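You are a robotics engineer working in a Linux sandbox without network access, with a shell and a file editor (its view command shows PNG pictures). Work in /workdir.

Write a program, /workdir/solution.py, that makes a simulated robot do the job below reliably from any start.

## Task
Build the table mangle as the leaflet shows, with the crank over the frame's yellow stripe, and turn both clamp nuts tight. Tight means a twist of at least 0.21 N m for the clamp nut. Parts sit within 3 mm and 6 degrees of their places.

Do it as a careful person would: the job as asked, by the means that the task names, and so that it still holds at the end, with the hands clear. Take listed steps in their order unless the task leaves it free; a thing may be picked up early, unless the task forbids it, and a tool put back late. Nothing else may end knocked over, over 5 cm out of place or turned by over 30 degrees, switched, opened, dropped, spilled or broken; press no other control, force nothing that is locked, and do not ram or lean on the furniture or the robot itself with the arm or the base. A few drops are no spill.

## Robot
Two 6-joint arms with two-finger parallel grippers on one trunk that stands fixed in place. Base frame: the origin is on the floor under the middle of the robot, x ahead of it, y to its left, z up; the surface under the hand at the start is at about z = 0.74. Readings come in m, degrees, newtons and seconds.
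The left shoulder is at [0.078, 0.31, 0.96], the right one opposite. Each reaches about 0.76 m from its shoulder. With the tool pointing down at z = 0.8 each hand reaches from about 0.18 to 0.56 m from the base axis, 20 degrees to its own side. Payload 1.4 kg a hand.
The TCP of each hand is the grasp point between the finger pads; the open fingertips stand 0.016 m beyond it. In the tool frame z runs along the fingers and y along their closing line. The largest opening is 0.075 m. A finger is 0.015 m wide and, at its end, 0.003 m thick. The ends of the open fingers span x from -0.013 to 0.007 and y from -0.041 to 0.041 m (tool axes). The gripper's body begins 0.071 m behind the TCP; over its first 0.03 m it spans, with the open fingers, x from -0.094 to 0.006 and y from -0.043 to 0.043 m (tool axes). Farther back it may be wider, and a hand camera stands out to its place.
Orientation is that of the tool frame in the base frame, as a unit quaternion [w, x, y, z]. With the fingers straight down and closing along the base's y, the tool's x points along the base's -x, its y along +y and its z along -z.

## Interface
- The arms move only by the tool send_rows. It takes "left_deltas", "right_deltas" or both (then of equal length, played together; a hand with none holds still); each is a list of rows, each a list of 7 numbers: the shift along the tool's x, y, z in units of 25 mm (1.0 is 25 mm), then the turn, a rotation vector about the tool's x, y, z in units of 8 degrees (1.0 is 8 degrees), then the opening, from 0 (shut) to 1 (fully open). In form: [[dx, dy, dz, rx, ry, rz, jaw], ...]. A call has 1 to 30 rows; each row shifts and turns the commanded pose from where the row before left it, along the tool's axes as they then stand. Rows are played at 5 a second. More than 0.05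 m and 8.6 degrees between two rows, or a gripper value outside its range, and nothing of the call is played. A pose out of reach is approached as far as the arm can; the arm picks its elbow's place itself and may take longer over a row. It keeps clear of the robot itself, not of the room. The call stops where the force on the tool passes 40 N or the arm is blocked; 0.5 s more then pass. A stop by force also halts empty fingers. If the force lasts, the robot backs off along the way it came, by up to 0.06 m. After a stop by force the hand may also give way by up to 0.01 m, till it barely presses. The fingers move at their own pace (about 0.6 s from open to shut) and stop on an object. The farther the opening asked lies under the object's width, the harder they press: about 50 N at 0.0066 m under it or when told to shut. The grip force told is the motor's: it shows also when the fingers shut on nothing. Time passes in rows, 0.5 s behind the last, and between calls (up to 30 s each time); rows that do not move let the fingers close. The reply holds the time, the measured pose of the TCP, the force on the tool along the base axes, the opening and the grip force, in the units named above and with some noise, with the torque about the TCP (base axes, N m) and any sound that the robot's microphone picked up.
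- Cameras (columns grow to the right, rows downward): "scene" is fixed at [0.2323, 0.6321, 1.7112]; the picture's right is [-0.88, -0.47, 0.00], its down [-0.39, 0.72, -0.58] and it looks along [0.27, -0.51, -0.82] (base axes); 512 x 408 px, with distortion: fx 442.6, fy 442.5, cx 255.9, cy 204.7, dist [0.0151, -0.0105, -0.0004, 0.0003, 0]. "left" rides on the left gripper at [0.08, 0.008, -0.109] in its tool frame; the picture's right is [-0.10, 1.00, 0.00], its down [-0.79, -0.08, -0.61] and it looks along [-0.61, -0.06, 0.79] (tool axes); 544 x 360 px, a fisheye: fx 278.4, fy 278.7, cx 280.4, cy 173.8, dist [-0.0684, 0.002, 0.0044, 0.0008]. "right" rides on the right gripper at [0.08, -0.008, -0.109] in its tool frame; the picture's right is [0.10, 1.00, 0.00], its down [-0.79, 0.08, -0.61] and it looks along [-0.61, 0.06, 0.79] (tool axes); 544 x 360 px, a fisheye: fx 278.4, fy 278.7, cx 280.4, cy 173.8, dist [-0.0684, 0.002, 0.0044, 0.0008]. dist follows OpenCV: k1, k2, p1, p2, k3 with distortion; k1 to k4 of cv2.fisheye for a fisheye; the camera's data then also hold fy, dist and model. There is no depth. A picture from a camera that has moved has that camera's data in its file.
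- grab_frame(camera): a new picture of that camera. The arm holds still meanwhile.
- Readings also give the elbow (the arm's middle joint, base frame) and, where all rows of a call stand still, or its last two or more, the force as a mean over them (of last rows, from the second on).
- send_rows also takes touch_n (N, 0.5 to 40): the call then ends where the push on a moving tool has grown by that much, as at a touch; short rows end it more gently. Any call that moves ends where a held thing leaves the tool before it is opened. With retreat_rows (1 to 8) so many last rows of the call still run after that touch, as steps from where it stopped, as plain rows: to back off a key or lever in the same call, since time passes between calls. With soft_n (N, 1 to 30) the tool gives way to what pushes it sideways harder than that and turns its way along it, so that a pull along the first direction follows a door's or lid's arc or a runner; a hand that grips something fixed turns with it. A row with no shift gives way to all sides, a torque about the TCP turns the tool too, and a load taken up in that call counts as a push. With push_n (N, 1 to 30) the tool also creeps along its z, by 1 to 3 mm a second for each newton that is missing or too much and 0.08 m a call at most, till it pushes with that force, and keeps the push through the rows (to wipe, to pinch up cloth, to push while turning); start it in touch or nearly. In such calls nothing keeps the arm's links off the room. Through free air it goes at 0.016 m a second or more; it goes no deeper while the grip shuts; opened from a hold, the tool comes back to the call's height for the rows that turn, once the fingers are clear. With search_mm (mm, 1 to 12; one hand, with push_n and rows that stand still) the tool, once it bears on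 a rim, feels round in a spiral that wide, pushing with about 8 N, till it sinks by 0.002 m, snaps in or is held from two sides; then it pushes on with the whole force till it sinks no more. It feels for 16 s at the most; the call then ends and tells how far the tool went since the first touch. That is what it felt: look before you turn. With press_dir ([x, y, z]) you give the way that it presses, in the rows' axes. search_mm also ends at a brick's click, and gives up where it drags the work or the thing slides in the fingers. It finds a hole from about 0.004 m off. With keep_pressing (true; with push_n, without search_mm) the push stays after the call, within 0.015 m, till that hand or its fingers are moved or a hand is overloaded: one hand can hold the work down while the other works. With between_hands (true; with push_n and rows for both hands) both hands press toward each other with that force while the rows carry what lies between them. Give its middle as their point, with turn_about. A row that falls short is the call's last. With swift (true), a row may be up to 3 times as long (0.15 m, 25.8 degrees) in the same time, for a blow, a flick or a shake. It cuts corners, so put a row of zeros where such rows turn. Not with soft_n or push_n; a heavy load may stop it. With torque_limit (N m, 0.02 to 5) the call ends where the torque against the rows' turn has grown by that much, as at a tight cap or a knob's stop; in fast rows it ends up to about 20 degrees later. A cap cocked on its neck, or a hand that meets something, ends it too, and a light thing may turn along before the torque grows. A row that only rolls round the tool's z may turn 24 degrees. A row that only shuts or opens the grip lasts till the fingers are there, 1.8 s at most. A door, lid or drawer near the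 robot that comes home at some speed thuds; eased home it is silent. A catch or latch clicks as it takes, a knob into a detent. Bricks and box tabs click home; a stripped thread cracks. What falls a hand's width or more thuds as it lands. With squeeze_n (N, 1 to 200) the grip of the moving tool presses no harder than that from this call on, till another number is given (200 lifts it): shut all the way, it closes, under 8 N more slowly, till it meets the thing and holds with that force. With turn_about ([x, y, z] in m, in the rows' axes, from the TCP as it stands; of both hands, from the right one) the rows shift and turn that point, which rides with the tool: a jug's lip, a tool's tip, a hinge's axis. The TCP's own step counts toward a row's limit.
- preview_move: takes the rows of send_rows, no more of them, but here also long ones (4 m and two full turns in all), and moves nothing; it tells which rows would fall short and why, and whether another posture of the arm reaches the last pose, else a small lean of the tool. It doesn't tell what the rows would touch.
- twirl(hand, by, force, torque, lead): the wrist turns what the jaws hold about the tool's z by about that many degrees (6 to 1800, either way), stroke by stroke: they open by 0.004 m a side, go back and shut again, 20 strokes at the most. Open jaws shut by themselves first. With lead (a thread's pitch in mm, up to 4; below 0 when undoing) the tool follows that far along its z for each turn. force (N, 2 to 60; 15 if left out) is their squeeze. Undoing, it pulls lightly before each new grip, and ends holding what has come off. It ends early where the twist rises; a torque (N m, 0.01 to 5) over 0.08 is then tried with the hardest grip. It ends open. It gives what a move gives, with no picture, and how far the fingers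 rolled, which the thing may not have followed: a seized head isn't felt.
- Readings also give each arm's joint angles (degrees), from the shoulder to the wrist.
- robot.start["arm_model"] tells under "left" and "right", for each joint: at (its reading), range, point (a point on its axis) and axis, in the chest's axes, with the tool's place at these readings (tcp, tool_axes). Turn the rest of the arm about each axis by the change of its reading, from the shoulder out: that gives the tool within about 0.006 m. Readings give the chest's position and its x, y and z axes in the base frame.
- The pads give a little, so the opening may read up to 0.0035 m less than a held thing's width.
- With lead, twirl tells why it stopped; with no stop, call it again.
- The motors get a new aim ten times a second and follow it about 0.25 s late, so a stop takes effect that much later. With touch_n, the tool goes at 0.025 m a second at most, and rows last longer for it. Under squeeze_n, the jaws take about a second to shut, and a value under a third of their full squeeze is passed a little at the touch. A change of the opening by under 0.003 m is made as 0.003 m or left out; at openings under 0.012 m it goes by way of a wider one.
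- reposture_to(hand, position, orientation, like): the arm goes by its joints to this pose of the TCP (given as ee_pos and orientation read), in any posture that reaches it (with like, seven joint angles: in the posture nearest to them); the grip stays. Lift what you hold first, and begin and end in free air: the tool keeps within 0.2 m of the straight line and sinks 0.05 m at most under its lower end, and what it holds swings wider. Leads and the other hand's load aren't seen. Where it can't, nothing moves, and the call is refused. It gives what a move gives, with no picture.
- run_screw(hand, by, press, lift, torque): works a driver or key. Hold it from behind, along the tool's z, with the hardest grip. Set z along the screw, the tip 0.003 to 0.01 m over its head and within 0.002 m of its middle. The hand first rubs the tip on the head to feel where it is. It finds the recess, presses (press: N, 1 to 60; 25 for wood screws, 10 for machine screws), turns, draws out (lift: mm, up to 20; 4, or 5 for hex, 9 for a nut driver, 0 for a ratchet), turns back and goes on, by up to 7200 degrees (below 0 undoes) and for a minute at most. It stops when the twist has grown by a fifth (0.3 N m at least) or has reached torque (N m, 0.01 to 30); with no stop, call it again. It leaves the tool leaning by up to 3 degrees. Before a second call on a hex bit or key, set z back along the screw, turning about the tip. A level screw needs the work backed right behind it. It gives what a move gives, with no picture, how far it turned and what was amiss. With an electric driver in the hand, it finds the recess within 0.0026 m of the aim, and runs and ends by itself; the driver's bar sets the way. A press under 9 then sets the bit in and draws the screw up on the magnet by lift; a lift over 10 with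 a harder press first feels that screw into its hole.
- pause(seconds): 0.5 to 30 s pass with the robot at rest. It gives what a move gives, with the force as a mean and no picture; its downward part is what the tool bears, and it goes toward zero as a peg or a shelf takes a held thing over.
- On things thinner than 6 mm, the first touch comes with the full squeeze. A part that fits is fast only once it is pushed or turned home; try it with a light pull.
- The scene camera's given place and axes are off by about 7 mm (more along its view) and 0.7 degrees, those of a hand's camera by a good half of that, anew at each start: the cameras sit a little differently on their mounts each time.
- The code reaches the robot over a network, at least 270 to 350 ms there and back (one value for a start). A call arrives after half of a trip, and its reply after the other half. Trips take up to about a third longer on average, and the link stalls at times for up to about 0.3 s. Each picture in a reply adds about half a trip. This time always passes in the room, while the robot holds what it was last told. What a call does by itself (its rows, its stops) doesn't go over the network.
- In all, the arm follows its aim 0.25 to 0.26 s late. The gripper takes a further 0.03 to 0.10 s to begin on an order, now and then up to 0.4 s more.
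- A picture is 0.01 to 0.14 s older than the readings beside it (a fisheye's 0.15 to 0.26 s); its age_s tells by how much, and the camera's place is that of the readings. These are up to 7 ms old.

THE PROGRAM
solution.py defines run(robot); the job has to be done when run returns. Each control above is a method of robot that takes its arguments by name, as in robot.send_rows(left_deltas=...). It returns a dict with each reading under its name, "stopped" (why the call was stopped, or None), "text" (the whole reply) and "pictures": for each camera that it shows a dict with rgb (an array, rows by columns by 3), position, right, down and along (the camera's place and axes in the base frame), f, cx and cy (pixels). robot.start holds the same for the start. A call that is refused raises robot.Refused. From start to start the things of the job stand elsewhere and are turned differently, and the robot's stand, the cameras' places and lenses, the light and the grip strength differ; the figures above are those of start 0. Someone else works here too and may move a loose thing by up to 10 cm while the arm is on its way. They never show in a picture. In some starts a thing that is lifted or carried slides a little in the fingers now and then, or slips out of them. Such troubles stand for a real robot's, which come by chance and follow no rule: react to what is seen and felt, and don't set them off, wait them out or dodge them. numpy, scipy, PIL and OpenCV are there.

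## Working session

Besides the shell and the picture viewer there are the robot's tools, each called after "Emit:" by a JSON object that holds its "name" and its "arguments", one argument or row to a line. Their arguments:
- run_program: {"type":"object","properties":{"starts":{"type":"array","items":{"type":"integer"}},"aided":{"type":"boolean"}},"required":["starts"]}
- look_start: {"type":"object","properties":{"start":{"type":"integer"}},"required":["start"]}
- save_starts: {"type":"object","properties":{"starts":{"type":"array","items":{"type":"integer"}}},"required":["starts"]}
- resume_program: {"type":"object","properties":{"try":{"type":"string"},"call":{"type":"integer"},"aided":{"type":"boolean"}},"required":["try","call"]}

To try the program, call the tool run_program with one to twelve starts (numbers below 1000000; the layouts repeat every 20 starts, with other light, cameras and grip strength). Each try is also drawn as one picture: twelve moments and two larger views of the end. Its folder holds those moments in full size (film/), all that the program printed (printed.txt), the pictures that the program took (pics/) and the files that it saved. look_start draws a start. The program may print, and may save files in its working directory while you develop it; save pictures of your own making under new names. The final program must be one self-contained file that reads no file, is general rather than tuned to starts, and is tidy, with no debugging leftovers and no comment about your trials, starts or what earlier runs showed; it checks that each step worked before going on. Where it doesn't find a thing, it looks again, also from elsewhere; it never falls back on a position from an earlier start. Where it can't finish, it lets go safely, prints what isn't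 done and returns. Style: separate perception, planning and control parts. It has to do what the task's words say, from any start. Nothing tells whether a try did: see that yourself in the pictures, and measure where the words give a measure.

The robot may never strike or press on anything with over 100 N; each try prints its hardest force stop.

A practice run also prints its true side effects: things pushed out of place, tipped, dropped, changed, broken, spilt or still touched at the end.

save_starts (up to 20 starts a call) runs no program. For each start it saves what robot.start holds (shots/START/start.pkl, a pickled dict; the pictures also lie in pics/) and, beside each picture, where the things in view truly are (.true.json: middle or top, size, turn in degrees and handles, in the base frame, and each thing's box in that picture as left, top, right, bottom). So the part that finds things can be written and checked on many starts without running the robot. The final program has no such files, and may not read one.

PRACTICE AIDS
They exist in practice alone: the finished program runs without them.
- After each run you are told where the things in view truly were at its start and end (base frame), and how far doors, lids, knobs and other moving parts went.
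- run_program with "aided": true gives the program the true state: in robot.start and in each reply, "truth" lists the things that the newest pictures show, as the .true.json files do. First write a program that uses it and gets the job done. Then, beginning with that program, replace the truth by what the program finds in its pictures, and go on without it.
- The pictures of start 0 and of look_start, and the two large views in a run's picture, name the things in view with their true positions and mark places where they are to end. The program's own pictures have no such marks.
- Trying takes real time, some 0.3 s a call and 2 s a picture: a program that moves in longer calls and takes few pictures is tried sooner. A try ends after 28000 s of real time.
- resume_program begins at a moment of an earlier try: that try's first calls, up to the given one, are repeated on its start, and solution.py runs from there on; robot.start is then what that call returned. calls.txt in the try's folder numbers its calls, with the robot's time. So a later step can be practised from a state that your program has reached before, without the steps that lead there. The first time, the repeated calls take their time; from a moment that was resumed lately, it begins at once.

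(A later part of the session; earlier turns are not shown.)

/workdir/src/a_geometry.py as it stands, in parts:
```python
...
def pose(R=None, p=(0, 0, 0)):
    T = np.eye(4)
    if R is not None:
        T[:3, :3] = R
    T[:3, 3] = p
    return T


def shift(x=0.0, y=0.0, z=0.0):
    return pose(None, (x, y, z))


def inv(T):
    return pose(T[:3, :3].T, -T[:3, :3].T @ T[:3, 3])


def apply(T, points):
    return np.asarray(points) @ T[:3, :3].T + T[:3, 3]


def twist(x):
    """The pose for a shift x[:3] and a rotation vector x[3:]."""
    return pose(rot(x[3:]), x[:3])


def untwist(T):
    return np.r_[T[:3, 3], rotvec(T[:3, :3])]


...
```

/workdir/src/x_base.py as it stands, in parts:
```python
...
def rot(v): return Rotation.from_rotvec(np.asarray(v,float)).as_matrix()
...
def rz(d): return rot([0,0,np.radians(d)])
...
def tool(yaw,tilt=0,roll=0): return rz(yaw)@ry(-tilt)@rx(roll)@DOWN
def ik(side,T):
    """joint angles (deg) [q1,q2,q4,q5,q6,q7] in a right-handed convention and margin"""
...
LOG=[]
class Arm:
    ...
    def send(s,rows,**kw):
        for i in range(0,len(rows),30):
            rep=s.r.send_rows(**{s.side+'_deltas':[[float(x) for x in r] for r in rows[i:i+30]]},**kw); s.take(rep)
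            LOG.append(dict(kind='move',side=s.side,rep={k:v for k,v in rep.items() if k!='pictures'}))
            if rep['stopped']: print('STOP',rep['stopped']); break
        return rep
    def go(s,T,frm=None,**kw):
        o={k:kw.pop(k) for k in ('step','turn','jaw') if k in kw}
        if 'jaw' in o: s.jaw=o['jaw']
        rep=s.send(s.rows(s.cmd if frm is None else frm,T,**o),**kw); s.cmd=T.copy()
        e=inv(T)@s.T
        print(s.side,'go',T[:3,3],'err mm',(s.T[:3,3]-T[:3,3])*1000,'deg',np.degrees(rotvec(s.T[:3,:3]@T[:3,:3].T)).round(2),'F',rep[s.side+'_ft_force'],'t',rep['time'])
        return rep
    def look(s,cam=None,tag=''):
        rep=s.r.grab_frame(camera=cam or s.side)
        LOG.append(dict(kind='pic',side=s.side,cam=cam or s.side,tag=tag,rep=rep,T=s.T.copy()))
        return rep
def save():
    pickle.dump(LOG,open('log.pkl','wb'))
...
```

```bash
cd /workdir; cat > t6.py <<'E'
import pickle,sys
exec(open('src/a_geometry.py').read())
np.set_printoptions(precision=2,suppress=True,linewidth=190)
from scipy.optimize import least_squares
D=pickle.load(open('kin.pkl','rb'))
X=dict(); exec(open('src/x_base.py').read(),X); ik=X['ik']; np.set_printoptions(precision=2)
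for st,side in [(8,'right'),(14,'left')]:
    print(st,side)
    for o in D:
        if o['st']==st and o['side']==side:
            M=inv(o['Tt'])@o['Tc']; Tt=o['F']@inv(o['T'])@inv(M); e=untwist(inv(o['Tt'])@Tt)
            print('%.2f'%o['sc'],' '.join('%6.1f'%x for x in ik(side,o['Tt'])[0]),'| g',' '.join('%5.2f'%x for x in -o['Tt'][2,:3]),'| mm',' '.join('%5.1f'%x for x in e[:3]*1000),'| deg',' '.join('%5.2f'%x for x in np.degrees(e[3:])))
E
python3 t6.py
```

```text
8 right
0.50   31.4   12.0  114.1   30.3    0.0   -0.9 | g  0.40 -0.01  0.92 | mm   4.9   5.4  -5.8 | deg -0.91 -1.48  1.25
0.67   31.0    3.7  115.6   40.2   21.9   19.7 | g  0.45 -0.21  0.87 | mm   3.9   9.3  -4.3 | deg -0.36 -1.61  0.54
0.69   53.8    8.5  102.5   44.7  -20.1  -22.7 | g  0.50  0.13  0.86 | mm   5.8  10.0  -6.5 | deg -0.66 -0.83  1.54
0.69   33.0    9.1  101.4   41.6   18.9   32.1 | g  0.55  0.01  0.84 | mm   1.1   8.8  -6.3 | deg -0.23 -1.37  0.58
0.70   36.3   18.7   78.3   64.9   -5.1  -16.7 | g  0.32 -0.01  0.95 | mm   5.1   6.3  -6.7 | deg -1.25 -1.17  1.40
0.67   50.5    5.2  108.9   49.3  -33.1  -38.9 | g  0.55  0.23  0.80 | mm   7.8   6.7  -7.3 | deg -0.94 -0.44  1.84
0.63   33.4   39.7   47.5   78.0    0.4  -28.3 | g  0.22 -0.13  0.97 | mm   5.3   7.0  -5.7 | deg -1.09 -1.05  1.32
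0.69   23.8   38.4   49.3   82.5   -1.2   -9.2 | g  0.17 -0.01  0.99 | mm   4.0   6.7  -4.8 | deg -1.42 -1.31  1.28
0.59   42.7  -12.6  125.5   37.8   19.2   30.0 | g  0.57 -0.00  0.82 | mm   4.4   8.1   5.5 | deg  0.43 -2.18  0.27
0.71   49.0   19.2   80.3   64.4  -26.9  -57.8 | g  0.52 -0.00  0.86 | mm   8.4   6.9  -6.9 | deg -1.02 -0.21  1.49
0.67   28.0   23.3   77.1   56.0   15.2   56.4 | g  0.42  0.20  0.88 | mm  -0.6   6.3  -5.5 | deg  0.09 -1.29  0.76
0.65   29.2   39.3   49.3   78.2    2.4   10.1 | g  0.23 -0.00  0.97 | mm   2.8   5.8  -4.7 | deg -0.92 -1.48  1.29
0.69   36.4   28.9   70.3   72.8    4.5   30.1 | g  0.16  0.00  0.99 | mm   1.8   6.8  -3.5 | deg -0.29 -1.41  1.41
0.68   32.7   10.3   93.2   58.1   15.9   -7.1 | g  0.28 -0.30  0.91 | mm   5.6   8.7  -5.7 | deg -0.98 -1.33  0.65
0.69   23.7   18.1   84.8   50.3   -5.6  -10.8 | g  0.46  0.00  0.89 | mm   4.4   6.3  -7.3 | deg -1.49 -1.08  1.00
0.67   33.6   32.4   63.6   73.6   18.7   61.5 | g  0.36  0.01  0.93 | mm   0.3   5.6  -3.9 | deg  0.54 -1.11  1.21
0.67   39.5   17.0   87.7   55.7  -11.2  -29.5 | g  0.38 -0.01  0.92 | mm   5.5   6.7  -6.4 | deg -1.15 -0.80  1.51
0.68   23.4    3.0  113.3   42.9   16.7   32.2 | g  0.44 -0.04  0.90 | mm   2.7   7.7  -5.5 | deg -0.13 -1.91  0.59
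0.68   34.6    7.0  104.1   42.4   21.1   35.4 | g  0.55 -0.00  0.83 | mm   2.0   7.7  -6.1 | deg  0.06 -1.29  0.84
0.65   29.0   33.4   59.5   67.0   21.7   62.1 | g  0.47  0.14  0.87 | mm  -6.1   7.9   0.1 | deg  0.49 -0.53  0.70
14 left
0.52  -35.4   31.2   76.4   56.7    6.4   22.4 | g  0.29  0.00  0.96 | mm   1.5  20.3   1.5 | deg -3.96  4.94 -0.13
0.67  -45.0   26.9   83.6   39.5    6.1   10.0 | g  0.51 -0.00  0.86 | mm  11.7  22.4   4.0 | deg -2.92  5.94 -0.29
0.58  -22.9   16.4  111.4   26.7   -6.0   23.8 | g  0.36  0.26  0.90 | mm   2.2  17.2   1.3 | deg -4.46  5.30 -1.58
0.54  -44.8   32.9   67.2   62.4   15.0   -1.9 | g  0.29 -0.26  0.92 | mm  10.6  18.0   1.7 | deg -1.54  5.94  0.55
0.39  -47.8   33.4   84.3   42.2   15.5   38.1 | g  0.43  0.02  0.90 | mm   0.9  24.7   5.4 | deg -5.20  3.71  0.93
0.60  -34.1   13.1   93.2   40.0    8.3   12.4 | g  0.57  0.00  0.82 | mm   8.5  16.8   3.6 | deg -2.89  5.79  0.09
0.67  -48.0   38.0   58.3   65.7   31.9   44.3 | g  0.57 -0.14  0.81 | mm  -2.5  20.2   6.5 | deg -4.86  2.43  2.42
0.50  -50.4   24.1   85.6   50.5    4.0  -32.8 | g  0.25 -0.24  0.94 | mm  21.9  10.0   0.3 | deg  1.79  6.34 -0.47
0.60  -49.2   33.4   61.3   61.6   -8.9  -19.0 | g  0.43  0.00  0.90 | mm  19.5  11.9  -2.6 | deg  0.16  6.78 -1.64
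0.50  -43.5   36.2   51.7   80.9   -6.2  -27.7 | g  0.22  0.00  0.98 | mm  17.0  10.7  -4.2 | deg  1.23  6.39 -1.18
0.48  -38.3   13.8  101.5   44.6  -13.2  -31.4 | g  0.40  0.00  0.91 | mm  18.5   9.4  -3.5 | deg  1.62  6.49 -2.18
0.54  -44.7   39.4   50.4   78.8    9.8   42.1 | g  0.26  0.01  0.97 | mm  -2.3  23.9   0.9 | deg -5.57  3.18  0.27
0.67  -41.7   42.0   48.7   69.2   20.6   43.9 | g  0.48  0.00  0.88 | mm  -0.6  18.5   4.2 | deg -5.22  3.11  1.58
0.65  -31.3   36.2   55.3   67.8   15.1   28.3 | g  0.43 -0.05  0.90 | mm   1.5  15.9   5.0 | deg -4.12  4.72  0.87
0.48  -28.4   33.4   62.3   70.1   -4.9  -52.7 | g  0.21 -0.15  0.97 | mm  14.5   2.1  -1.8 | deg  3.33  5.20 -1.14
0.55  -28.1   45.2   40.8   77.4  -13.5  -46.5 | g  0.36 -0.05  0.93 | mm  24.2  -2.7   8.6 | deg  4.57  7.32 -2.61
0.50  -52.1   48.9   40.0   78.9    9.4  -27.2 | g  0.11 -0.24  0.96 | mm  20.5  11.7   0.8 | deg  1.11  6.08  0.34
0.63  -19.3   19.5   83.9   59.5    1.6   49.6 | g  0.21  0.21  0.96 | mm  -6.0  13.2   2.1 | deg -6.10  3.13 -0.49
0.61  -35.8   30.1   65.3   57.0   -6.6  -12.5 | g  0.47 -0.00  0.88 | mm  14.1  15.9  -0.6 | deg -0.41  6.81 -1.80
0.65  -47.3   30.4   62.0   81.4   27.3   77.4 | g  0.47  0.01  0.88 | mm -13.6  17.5   4.7 | deg -5.68 -0.65  1.83
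```

```bash
cd /workdir; cat > t7.py <<'E'
exec(open('t6.py').read().split('for st,side')[0])
DOWN=np.diag([-1.,1,-1])
AX=np.array([[0,0,1],[0,1,0],[0,1,0],[0,1,0],[1,0,0],[0,0,1]],float)
PT=np.array([[0,0,0],[.02,0,0],[.02,0,.264],[.265,0,.324],[.265,0,.25],[.265,0,.2147]])
REF=np.array([0,0,90,90,0,0.])
def chain(side,q):
    T=shift(.06,.3 if side=='left' else -.3,.96); out=[]
    for a,p,d in zip(AX,PT,np.radians(q-REF)):
        R=rot(a*d); T=T@pose(R,p-R@p); out.append(T)
    return out
def fk(side,q): return chain(side,q)[-1]@pose(DOWN,[.221,0,.0837])
COM=np.array([[0,0,0],[.02,0,.132],[.14,0,.31],[.28,0,.28],[.275,0,.24],[.262,0,.18]]); MASS=np.array([0,1.2,1.0,.45,.4,.7])
def torque(side,q):
    C=chain(side,q); c=[apply(T,p) for T,p in zip(C,COM)]
    return np.array([sum((C[j][:3,:3]@AX[j])@np.cross(c[k]-apply(C[j],PT[j]),[0,0,-9.8*MASS[k]]) for k in range(j,6)) for j in range(6)])
if __name__=='__main__':
  for mode in ('off','off+grav','off+grav+dir'):
    print(mode)
    for st in (5,8,14,16):
      for side in('right','left'):
        O=[o for o in D if o['st']==st and o['side']==side and o['sc']>.5]
        Q=[ik(side,o['Tt'])[0] for o in O]; TQ=[torque(side,q) for q in Q]
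        DIR=[np.clip((ik(side,o['cmd'])[0]-q)/.3,-1,1) for o,q in zip(O,Q)]
        def res(x,raw=False):
            r=[]
            for o,q,tq,di in zip(O,Q,TQ,DIR):
                dq=x[:6]+(x[13:19]*tq if 'grav' in mode else 0)+(x[19:25]*di if 'dir' in mode else 0)
                C=fk(side,q+dq)@inv(fk(side,q))@o['Tc']@twist(x[6:12]*np.array([.001]*3+[.01745]*3))
                F=o['F']@pose(rz(x[12])); Ct=F@inv(o['T'])
                M=inv(o['Tt'])@o['Tc']; e=untwist(M@inv(C)@Ct@inv(M)); r.append(np.r_[e[:3]*1000,np.degrees(e[3:])])
            r=np.array(r)
            if raw: return r
            return np.r_[(r/[1,1,1,.25,.25,.25]).ravel(),x[:6]/5,x[6:9]/3,x[9:12]/.4,x[12]/.3,x[13:19]/3,x[19:25]/1]
        s=least_squares(res,np.zeros(25),loss='soft_l1'); r=res(s.x,True)
        print(st,side[0],len(O),'off',s.x[:6],'mount',s.x[6:12],'rms',np.median(np.abs(r),0)*1.48)
        if 'grav' in mode: print('      grav',s.x[14:19],'dir' if 'dir' in mode else '',s.x[19:25] if 'dir' in mode else '')
E
time python3 t7.py
```

```text
off
5 r 13 off [-0.49  0.65 -0.31  1.96 -1.16  0.7 ] mount [-3.64 -0.57 -0.15 -0.12  0.35  0.44] rms [1.2  0.8  0.73 0.12 0.1  0.17]
5 l 18 off [ 1.63  1.09 -0.54  2.38 -2.19  3.3 ] mount [ 2.09  3.36  5.   -0.09 -0.04 -0.15] rms [1.3  1.6  1.33 0.29 0.1  0.12]
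8 r 19 off [ 0.22 -1.14  1.66 -1.56  0.68 -0.91] mount [ 2.3  -0.15 -6.25 -0.29  0.21  0.06] rms [0.9  1.24 1.66 0.23 0.15 0.23]
8 l 18 off [-1.12 -3.31  4.2  -4.24 -1.31 -0.34] mount [-1.15 -0.5  -3.44  0.29  0.47  0.39] rms [1.89 1.94 1.84 0.2  0.16 0.18]
14 r 17 off [-0.33 -1.59  2.4  -1.5   0.17 -4.69] mount [ 0.11  3.15  3.69 -0.    0.22  0.19] rms [1.23 1.95 1.16 0.37 0.2  0.18]
14 l 17 off [ 1.06  4.07 -5.2   7.31  1.97  0.89] mount [ 2.24  5.1  -1.96  0.22 -0.08 -0.18] rms [1.56 2.92 2.37 0.16 0.24 0.2 ]
16 r 17 off [-0.29  1.99 -2.26  4.21 -1.31  2.87] mount [ 1.2   0.99 -2.35 -0.19  0.14  0.02] rms [3.34 2.77 1.91 0.12 0.17 0.23]
16 l 19 off [-1.05 -1.37  2.63 -2.61  1.76  0.35] mount [-1.34 -5.09  3.96 -0.36  0.31  0.33] rms [1.24 1.06 1.46 0.42 0.15 0.18]
off+grav
5 r 13 off [-0.52  0.7  -0.63  1.91 -1.14  0.75] mount [-3.52 -1.05  0.27 -0.12  0.36  0.46] rms [1.08 0.76 0.77 0.1  0.09 0.12]
      grav [-0.01  0.04  0.41 -0.11  0.32]  
5 l 18 off [ 1.61  1.5  -0.4   2.   -2.2   3.33] mount [ 2.34  3.67  4.37  0.05  0.01 -0.11] rms [1.12 1.81 1.26 0.24 0.07 0.13]
      grav [-0.04 -0.01  0.32 -1.13 -0.18]  
8 r 19 off [ 0.19 -2.04  2.56 -1.78  0.72 -0.93] mount [ 2.43 -0.18 -6.04 -0.21  0.19  0.05] rms [0.72 0.97 0.4  0.21 0.15 0.22]
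      grav [ 0.09 -0.14  0.31 -0.    0.06]  
8 l 18 off [-1.1  -4.8   5.56 -4.18 -1.27 -0.43] mount [-0.99 -1.26 -2.65  0.23  0.42  0.34] rms [2.05 1.79 1.33 0.28 0.23 0.22]
      grav [ 0.18 -0.27  0.32  0.56  0.4 ]  
14 r 17 off [-0.34 -2.93  2.38 -1.28  0.16 -4.7 ] mount [ 0.27  1.97  4.63 -0.13  0.21  0.17] rms [1.33 1.72 0.85 0.33 0.26 0.14]
      grav [ 0.15 -0.03  0.39  0.94 -0.04]  
14 l 17 off [ 1.18  5.74 -7.21  7.26  1.89  0.56] mount [ 1.98  4.45 -2.16  0.16 -0.11 -0.2 ] rms [1.97 2.7  0.54 0.18 0.22 0.2 ]
      grav [-0.16  0.32  0.29 -0.25 -0.03]  
16 r 17 off [-0.46  3.71 -2.22  3.89 -1.19  2.94] mount [ 2.7   1.23 -3.57 -0.04  0.1  -0.05] rms [2.46 2.4  1.85 0.16 0.22 0.23]
      grav [-0.16 -0.06  0.43 -1.61 -0.18]  
16 l 19 off [-1.09 -3.17  1.74 -2.43  1.78  0.42] mount [-1.1  -5.8   5.37 -0.36  0.32  0.31] rms [0.96 1.02 0.92 0.2  0.21 0.18]
      grav [ 0.16  0.17 -0.09  0.56  0.42]  
off+grav+dir
5 r 13 off [-0.45  0.56  0.19  1.82 -1.11  0.57] mount [-3.24 -1.25 -0.35 -0.14  0.27  0.38] rms [0.73 0.75 0.42 0.1  0.11 0.19]
      grav [ 0.03 -0.14  0.58  0.36  0.31] dir [-0.19 -0.03  0.14  0.16  0.03 -0.1 ]
5 l 18 off [ 1.6   1.65 -1.37  2.12 -2.18  3.44] mount [ 2.41  4.13  4.15 -0.01 -0.   -0.12] rms [0.91 0.86 1.04 0.22 0.08 0.14]
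      grav [-0.05  0.17  0.05 -0.77 -0.15] dir [-0.17  0.08  0.13 -0.02 -0.02 -0.02]
8 r 19 off [ 0.2  -1.99  2.74 -1.8   0.73 -0.85] mount [ 2.22  0.18 -6.25 -0.28  0.22  0.07] rms [0.58 1.19 0.34 0.24 0.16 0.18]
      grav [ 0.09 -0.16  0.27 -0.11  0.07] dir [-0.08 -0.01 -0.03 -0.05 -0.07 -0.02]
8 l 18 off [-1.02 -4.97  5.7  -4.28 -1.21 -0.51] mount [-0.85 -1.12 -3.07  0.17  0.37  0.3 ] rms [1.25 1.75 1.27 0.33 0.27 0.2 ]
      grav [ 0.21 -0.29  0.36  1.15  0.3 ] dir [-0.13 -0.1  -0.07 -0.01  0.03 -0.08]
14 r 17 off [-0.33 -3.    2.29 -1.39  0.18 -4.7 ] mount [ 0.26  2.2   4.46 -0.13  0.17  0.14] rms [1.2  1.85 0.72 0.28 0.25 0.14]
      grav [ 0.16 -0.01  0.42  0.59 -0.04] dir [-0.06  0.05  0.06  0.11 -0.08 -0.09]
14 l 17 off [ 1.11  5.41 -6.7   7.26  1.96  0.53] mount [ 1.96  5.03 -3.54  0.03 -0.15 -0.25] rms [1.78 2.25 0.67 0.16 0.25 0.27]
      grav [-0.11  0.28 -0.1   0.99 -0.58] dir [-0.28 -0.02  0.19  0.05  0.15 -0.04]
16 r 17 off [-0.47  3.78 -2.46  3.76 -1.22  2.84] mount [ 2.68  1.78 -4.45 -0.14  0.09 -0.06] rms [1.63 2.39 1.74 0.2  0.22 0.24]
      grav [-0.15 -0.01  0.44 -1.84 -0.55] dir [-0.26  0.03  0.09  0.07 -0.14 -0.07]
16 l 19 off [-1.1  -3.16  1.59 -2.56  1.81  0.49] mount [-1.3  -5.61  5.31 -0.31  0.31  0.32] rms [0.8  0.85 1.01 0.18 0.21 0.15]
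      grav [0.16 0.21 0.   0.2  0.24] dir [-0.08  0.04  0.06  0.07 -0.09 -0.03]
real	0m38.768s
user	0m38.878s
sys	0m0.057s
```

```bash
cd /workdir; cat > src/e5.py <<'E'
def run(robot):
    import io,contextlib,os
    print(os.getcwd(), os.path.exists('/workdir/kin.pkl'), os.cpu_count())
    A={s:Arm(robot,s) for s in('left','right')}; L,R=A['left'],A['right']
    def both(a):
        a.look(); LOG[-1]['rd']={k:v for k,v in a.rep.items() if k not in('pictures','truth')}
    try:
      with contextlib.redirect_stdout(io.StringIO()) as f:
        for side,s in (('left',1),('right',-1)):
            a=A[side]; a.go(pose(tool(s*45,-10),[0.36,0.60*s,0.93]))
            for j in (1,.75,.5,.25,0):
                a.jaw=j; a.send([[0]*6+[j]]*5); both(a)
            a.jaw=1; a.go(pose(tool(0),[0.26,0.38*s,0.99]))
        L.go(pose(tool(-10,0),[0.30,0.16,0.93]))
        R.go(pose(tool(80,65),[0.29,-0.03,0.95])); both(R)
        L.go(pose(tool(-60,0),[0.32,0.15,0.90])); both(R)
        L.go(pose(tool(50,0),[0.30,0.2,0.90])); both(R)
        L.jaw=0; L.go(pose(tool(-10,0),[0.30,0.16,0.90])); both(R)
    finally: save()
E
cat src/x_base.py src/e5.py > solution.py; python3 -c "
exec(open('src/x_base.py').read())
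for s,T in [('left',pose(tool(45,-10),[0.36,0.60,0.93])),('left',pose(tool(-10,0),[0.30,0.16,0.93])),('right',pose(tool(80,65),[0.29,-0.03,0.95])),('left',pose(tool(-60,0),[0.32,0.15,0.90])),('left',pose(tool(50,0),[0.30,0.2,0.90]))]: print(ik(s,T))"
```

```text
(None, np.float64(-12.00406501930723))
(array([-27.5235,  11.352 , 103.5027,  65.1453,   0.    ,  17.5235]), np.float64(22.854653911210434))
(array([ 34.0422, -12.0571, 143.4008,  -7.4914,  40.6533,  23.6048]), np.float64(31.599174035452847))
(array([-33.7049,  17.0202, 103.3584,  59.6214,   0.    , -26.2951]), np.float64(28.378598822762967))
(array([-13.88  ,   3.9497, 119.0399,  57.0104,   0.    ,  63.88  ]), np.float64(30.989572476432855))
```

Emit:
{"name": "run_program", "arguments": {
  "starts": [16]
}}

```text
start 16: the program ran to its end; ended at 55 s after 33 calls; force stops 0; side effects: none; picture: runs/007_start16/film.png
truly, at the start (base frame, m): mangle frame middle [0.545, -0.04, 0.836], turned -90.0 degrees; crank roller middle [0.536, 0.17, 0.759], turned -1.0 degrees; pressure roller middle [0.505, 0.259, 0.766], turned -1.0 degrees; drip pan middle [0.559, 0.421, 0.75], turned -9.0 degrees; mangle top bar middle [0.464, -0.246, 0.768], turned 170.0 degrees; bearing block middle [0.333, -0.119, 0.753], turned -62.0 degrees; feed board middle [0.46, -0.439, 0.758], turned 10.0 degrees; rubber spring middle [0.345, 0.15, 0.748], turned -145.0 degrees; bearing block middle [0.377, -0.028, 0.753], turned -160.0 degrees; feed board middle [0.447, -0.366, 0.758], turned 10.0 degrees; rubber spring middle [0.428, -0.14, 0.748], turned 30.0 degrees; clamp nut middle [0.388, 0.088, 0.747], turned 22.0 degrees; clamp nut middle [0.438, -0.555, 0.747], turned -87.0 degrees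; ribbed board middle [0.445, -0.356, 0.747], turned -80.0 degrees; roller rest middle [0.505, 0.224, 0.754], turned -91.0 degrees
truly, at the end (base frame, m): mangle frame middle [0.545, -0.04, 0.836], turned -90.0 degrees; crank roller middle [0.536, 0.17, 0.759], turned -1.0 degrees; pressure roller middle [0.505, 0.259, 0.766], turned -1.0 degrees; drip pan middle [0.559, 0.421, 0.75], turned -9.0 degrees; mangle top bar middle [0.464, -0.246, 0.768], turned 170.0 degrees; bearing block middle [0.333, -0.119, 0.753], turned -62.0 degrees; feed board middle [0.46, -0.439, 0.758], turned 10.0 degrees; rubber spring middle [0.345, 0.15, 0.748], turned -145.0 degrees; bearing block middle [0.377, -0.028, 0.753], turned -160.0 degrees; feed board middle [0.447, -0.366, 0.758], turned 10.0 degrees; rubber spring middle [0.428, -0.14, 0.748], turned 30.0 degrees; clamp nut middle [0.388, 0.088, 0.747], turned 22.0 degrees; clamp nut middle [0.438, -0.555, 0.747], turned -87.0 degrees; roller rest middle [0.505, 0.224, 0.754], turned -91.0 degrees
/workdir/runs/007_start16 True 2
```

```bash
cd /workdir; ls; ls src runs; wc -l src/*; cat src/a_geometry.py src/b_solids.py
```

```text
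kin.pkl
mont.py
picl.py
pics
refine.py
runs
shots
solution.py
src
start0
t0.py
t1.py
t2.py
t3.py
t4.py
t5.py
t6.py
t7.py
truth.py
up.py
v
runs:
002_start1
003_start12
004_start12
005_start0
006_start14
006_start16
006_start5
006_start8
007_start16

src:
a_geometry.py
b_solids.py
c_vision.py
e1.py
e2.py
e3.py
e4.py
e5.py
x_base.py
x_params.py
   92 src/a_geometry.py
   93 src/b_solids.py
  154 src/c_vision.py
   13 src/e1.py
   43 src/e2.py
   20 src/e3.py
   32 src/e4.py
   19 src/e5.py
   76 src/x_base.py
   14 src/x_params.py
  556 total
"""Builds the table mangle: drip pan, rollers, blocks, springs, boards, top bar and nuts.

Lengths are in metres and poses are 4 x 4 matrices; the shapes of the parts are in millimetres.
"""
import itertools

import cv2
import numpy as np
from scipy.ndimage import gaussian_filter1d
from scipy.spatial import ConvexHull
from scipy.spatial.transform import Rotation

MM = 0.001
UP = np.array([0.0, 0.0, 1.0])


# ======================================================================================
# Geometry
# ======================================================================================

def rot(vector):
    return cv2.Rodrigues(np.asarray(vector, float))[0]


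def rotvec(R):
    return Rotation.from_matrix(R).as_rotvec()


def rx(degrees):
    return rot([np.radians(degrees), 0, 0])


def ry(degrees):
    return rot([0, np.radians(degrees), 0])


def rz(degrees):
    return rot([0, 0, np.radians(degrees)])


def pose(R=None, p=(0, 0, 0)):
    T = np.eye(4)
    if R is not None:
        T[:3, :3] = R
    T[:3, 3] = p
    return T


def shift(x=0.0, y=0.0, z=0.0):
    return pose(None, (x, y, z))


def inv(T):
    return pose(T[:3, :3].T, -T[:3, :3].T @ T[:3, 3])


def apply(T, points):
    return np.asarray(points) @ T[:3, :3].T + T[:3, 3]


def twist(x):
    """The pose for a shift x[:3] and a rotation vector x[3:]."""
    return pose(rot(x[3:]), x[:3])


def untwist(T):
    return np.r_[T[:3, 3], rotvec(T[:3, :3])]


def blend(A, B, share):
    turn = rotvec(A[:3, :3].T @ B[:3, :3])
    return pose(A[:3, :3] @ rot(turn * share), A[:3, 3] + share * (B[:3, 3] - A[:3, 3]))


def gap(A, B):
    """Distance and angle (degrees) between two poses."""
    turn = rotvec(A[:3, :3].T @ B[:3, :3])
    return np.linalg.norm(A[:3, 3] - B[:3, 3]), np.degrees(np.linalg.norm(turn))


def heading(T):
    return np.degrees(np.arctan2(T[1, 0], T[0, 0]))


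def wrap(degrees, period=360.0):
    return (degrees + period / 2) % period - period / 2


def unit(v):
    return v / np.maximum(np.linalg.norm(v, axis=-1, keepdims=True), 1e-12)


# ======================================================================================
# Shapes: every thing is a union of convex solids
# ======================================================================================

PAINTS = {
    "table": (214, 172, 116), "green": (42, 108, 64), "yellow": (232, 196, 44),
    "steel": (150, 145, 140), "brass": (170, 112, 30), "cream": (232, 220, 184),
    "grey": (108, 110, 112), "zinc": (104, 106, 104), "pine": (224, 176, 112),
    "white": (226, 218, 200), "red": (170, 30, 26), "black": (46, 44, 44),
    "brown": (140, 92, 54), "handle": (168, 84, 44), "hole": (40, 32, 22),
    "finger": (48, 46, 44), "room": (128, 124, 120),
}
PAINT = {name: i for i, name in enumerate(PAINTS)}


class Solid:
    """The convex hull of some points (mm). A mark is only painted on; nothing collides with it."""

    def __init__(self, points, paint, mark=False):
        self.points = np.asarray(points, float) * MM
        self.paint, self.mark = PAINT[paint], mark
        hull = ConvexHull(self.points)
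        planes = hull.equations
        first = np.unique(np.round(planes * [1, 1, 1, 10], 4) + 0.0, axis=0, return_index=True)[1]
        self.planes = planes[first]
        self.edges = []
        for face, (corners, others) in enumerate(zip(hull.simplices, hull.neighbors)):
            for k, other in enumerate(others):
                if other > face and planes[face, :3] @ planes[other, :3] < 0.9995:
                    ends = self.points[np.delete(corners, k)]
                    self.edges.append((*ends, planes[face, :3], planes[other, :3]))


def box(xs, ys, zs, paint, mark=False):
    return Solid(list(itertools.product(xs, ys, zs)), paint, mark)


def plate(xs, outline, paint):
    """A convex outline in y and z, drawn out along x."""
    return Solid([(x, y, z) for x in xs for y, z in outline], paint)


def rod(axis, ends, radius, paint, at=(0, 0), sides=16, mark=False):
    """A cylinder along the axis (0, 1 or 2), whose other two coordinates are `at`."""
    turns = np.arange(sides) * 2 * np.pi / sides
    ring = radius * (1 + (np.pi / sides) ** 2 / 6) * np.c_[np.cos(turns), np.sin(turns)] + at
    return Solid([np.insert(p, axis, end) for end in ends for p in ring], paint, mark)


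def hole(radius, height, at=(0, 0)):
    return rod(2, (height - 0.1, height + 0.1), radius, "hole", at, mark=True)


class Shape:
    """Solids in one frame, with points sampled along their edges."""

    def __init__(self, solids, spacing=1.5):
        self.solids = solids
        self.planes = np.vstack([s.planes for s in solids])
        self.starts = np.cumsum([0] + [len(s.planes) for s in solids[:-1]])
        self.paints = np.array([s.paint for s in solids])
        self.corners = np.vstack([s.points for s in solids])
        low, high = self.corners.min(0), self.corners.max(0)
        self.middle, self.radius = (low + high) / 2, np.linalg.norm(high - low) / 2
        rows = []
        for solid in solids:
            for a, b, left, right in solid.edges:
                length = np.linalg.norm(b - a)
                if length > 0.5 * MM:
                    count = int(np.ceil(length / (spacing * MM)))
                    along = a + (np.arange(count)[:, None] + 0.5) / count * (b - a)
                    rows.append(np.c_[along, np.tile([*(b - a) / count, *left, *right], (count, 1))])
        self.points, self.steps, self.left, self.right = np.split(np.vstack(rows), 4, axis=1)
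        self.rounded = np.sum(self.left * self.right, 1) > 0.82

    def cast(self, eye, rays):
        """Inverse depth (0 for a miss), paint and face normal that rays from the eye meet."""
        room = -(self.planes[:, :3] @ eye + self.planes[:, 3])
        room[np.abs(room) < 1e-7] = 1e-7
        nearness = (self.planes[:, :3] / room[:, None]).astype("f4") @ rays.T.astype("f4")
        best = np.zeros(len(rays), "f4")
        paint, face = np.zeros(len(rays), int), np.zeros(len(rays), int)
        for solid, start in zip(self.solids, self.starts):
            span = np.arange(start, start + len(solid.planes))
            front, back = span[room[span] < 0], span[room[span] > 0]
            if len(front):
                enter = nearness[front].min(0)
                hit = np.flatnonzero((enter > best) & (enter > nearness[back].max(0)))
                best[hit], paint[hit] = enter[hit], solid.paint
                face[hit] = front[nearness[np.ix_(front, hit)].argmin(0)]
        return best, paint, self.planes[face, :3]
```

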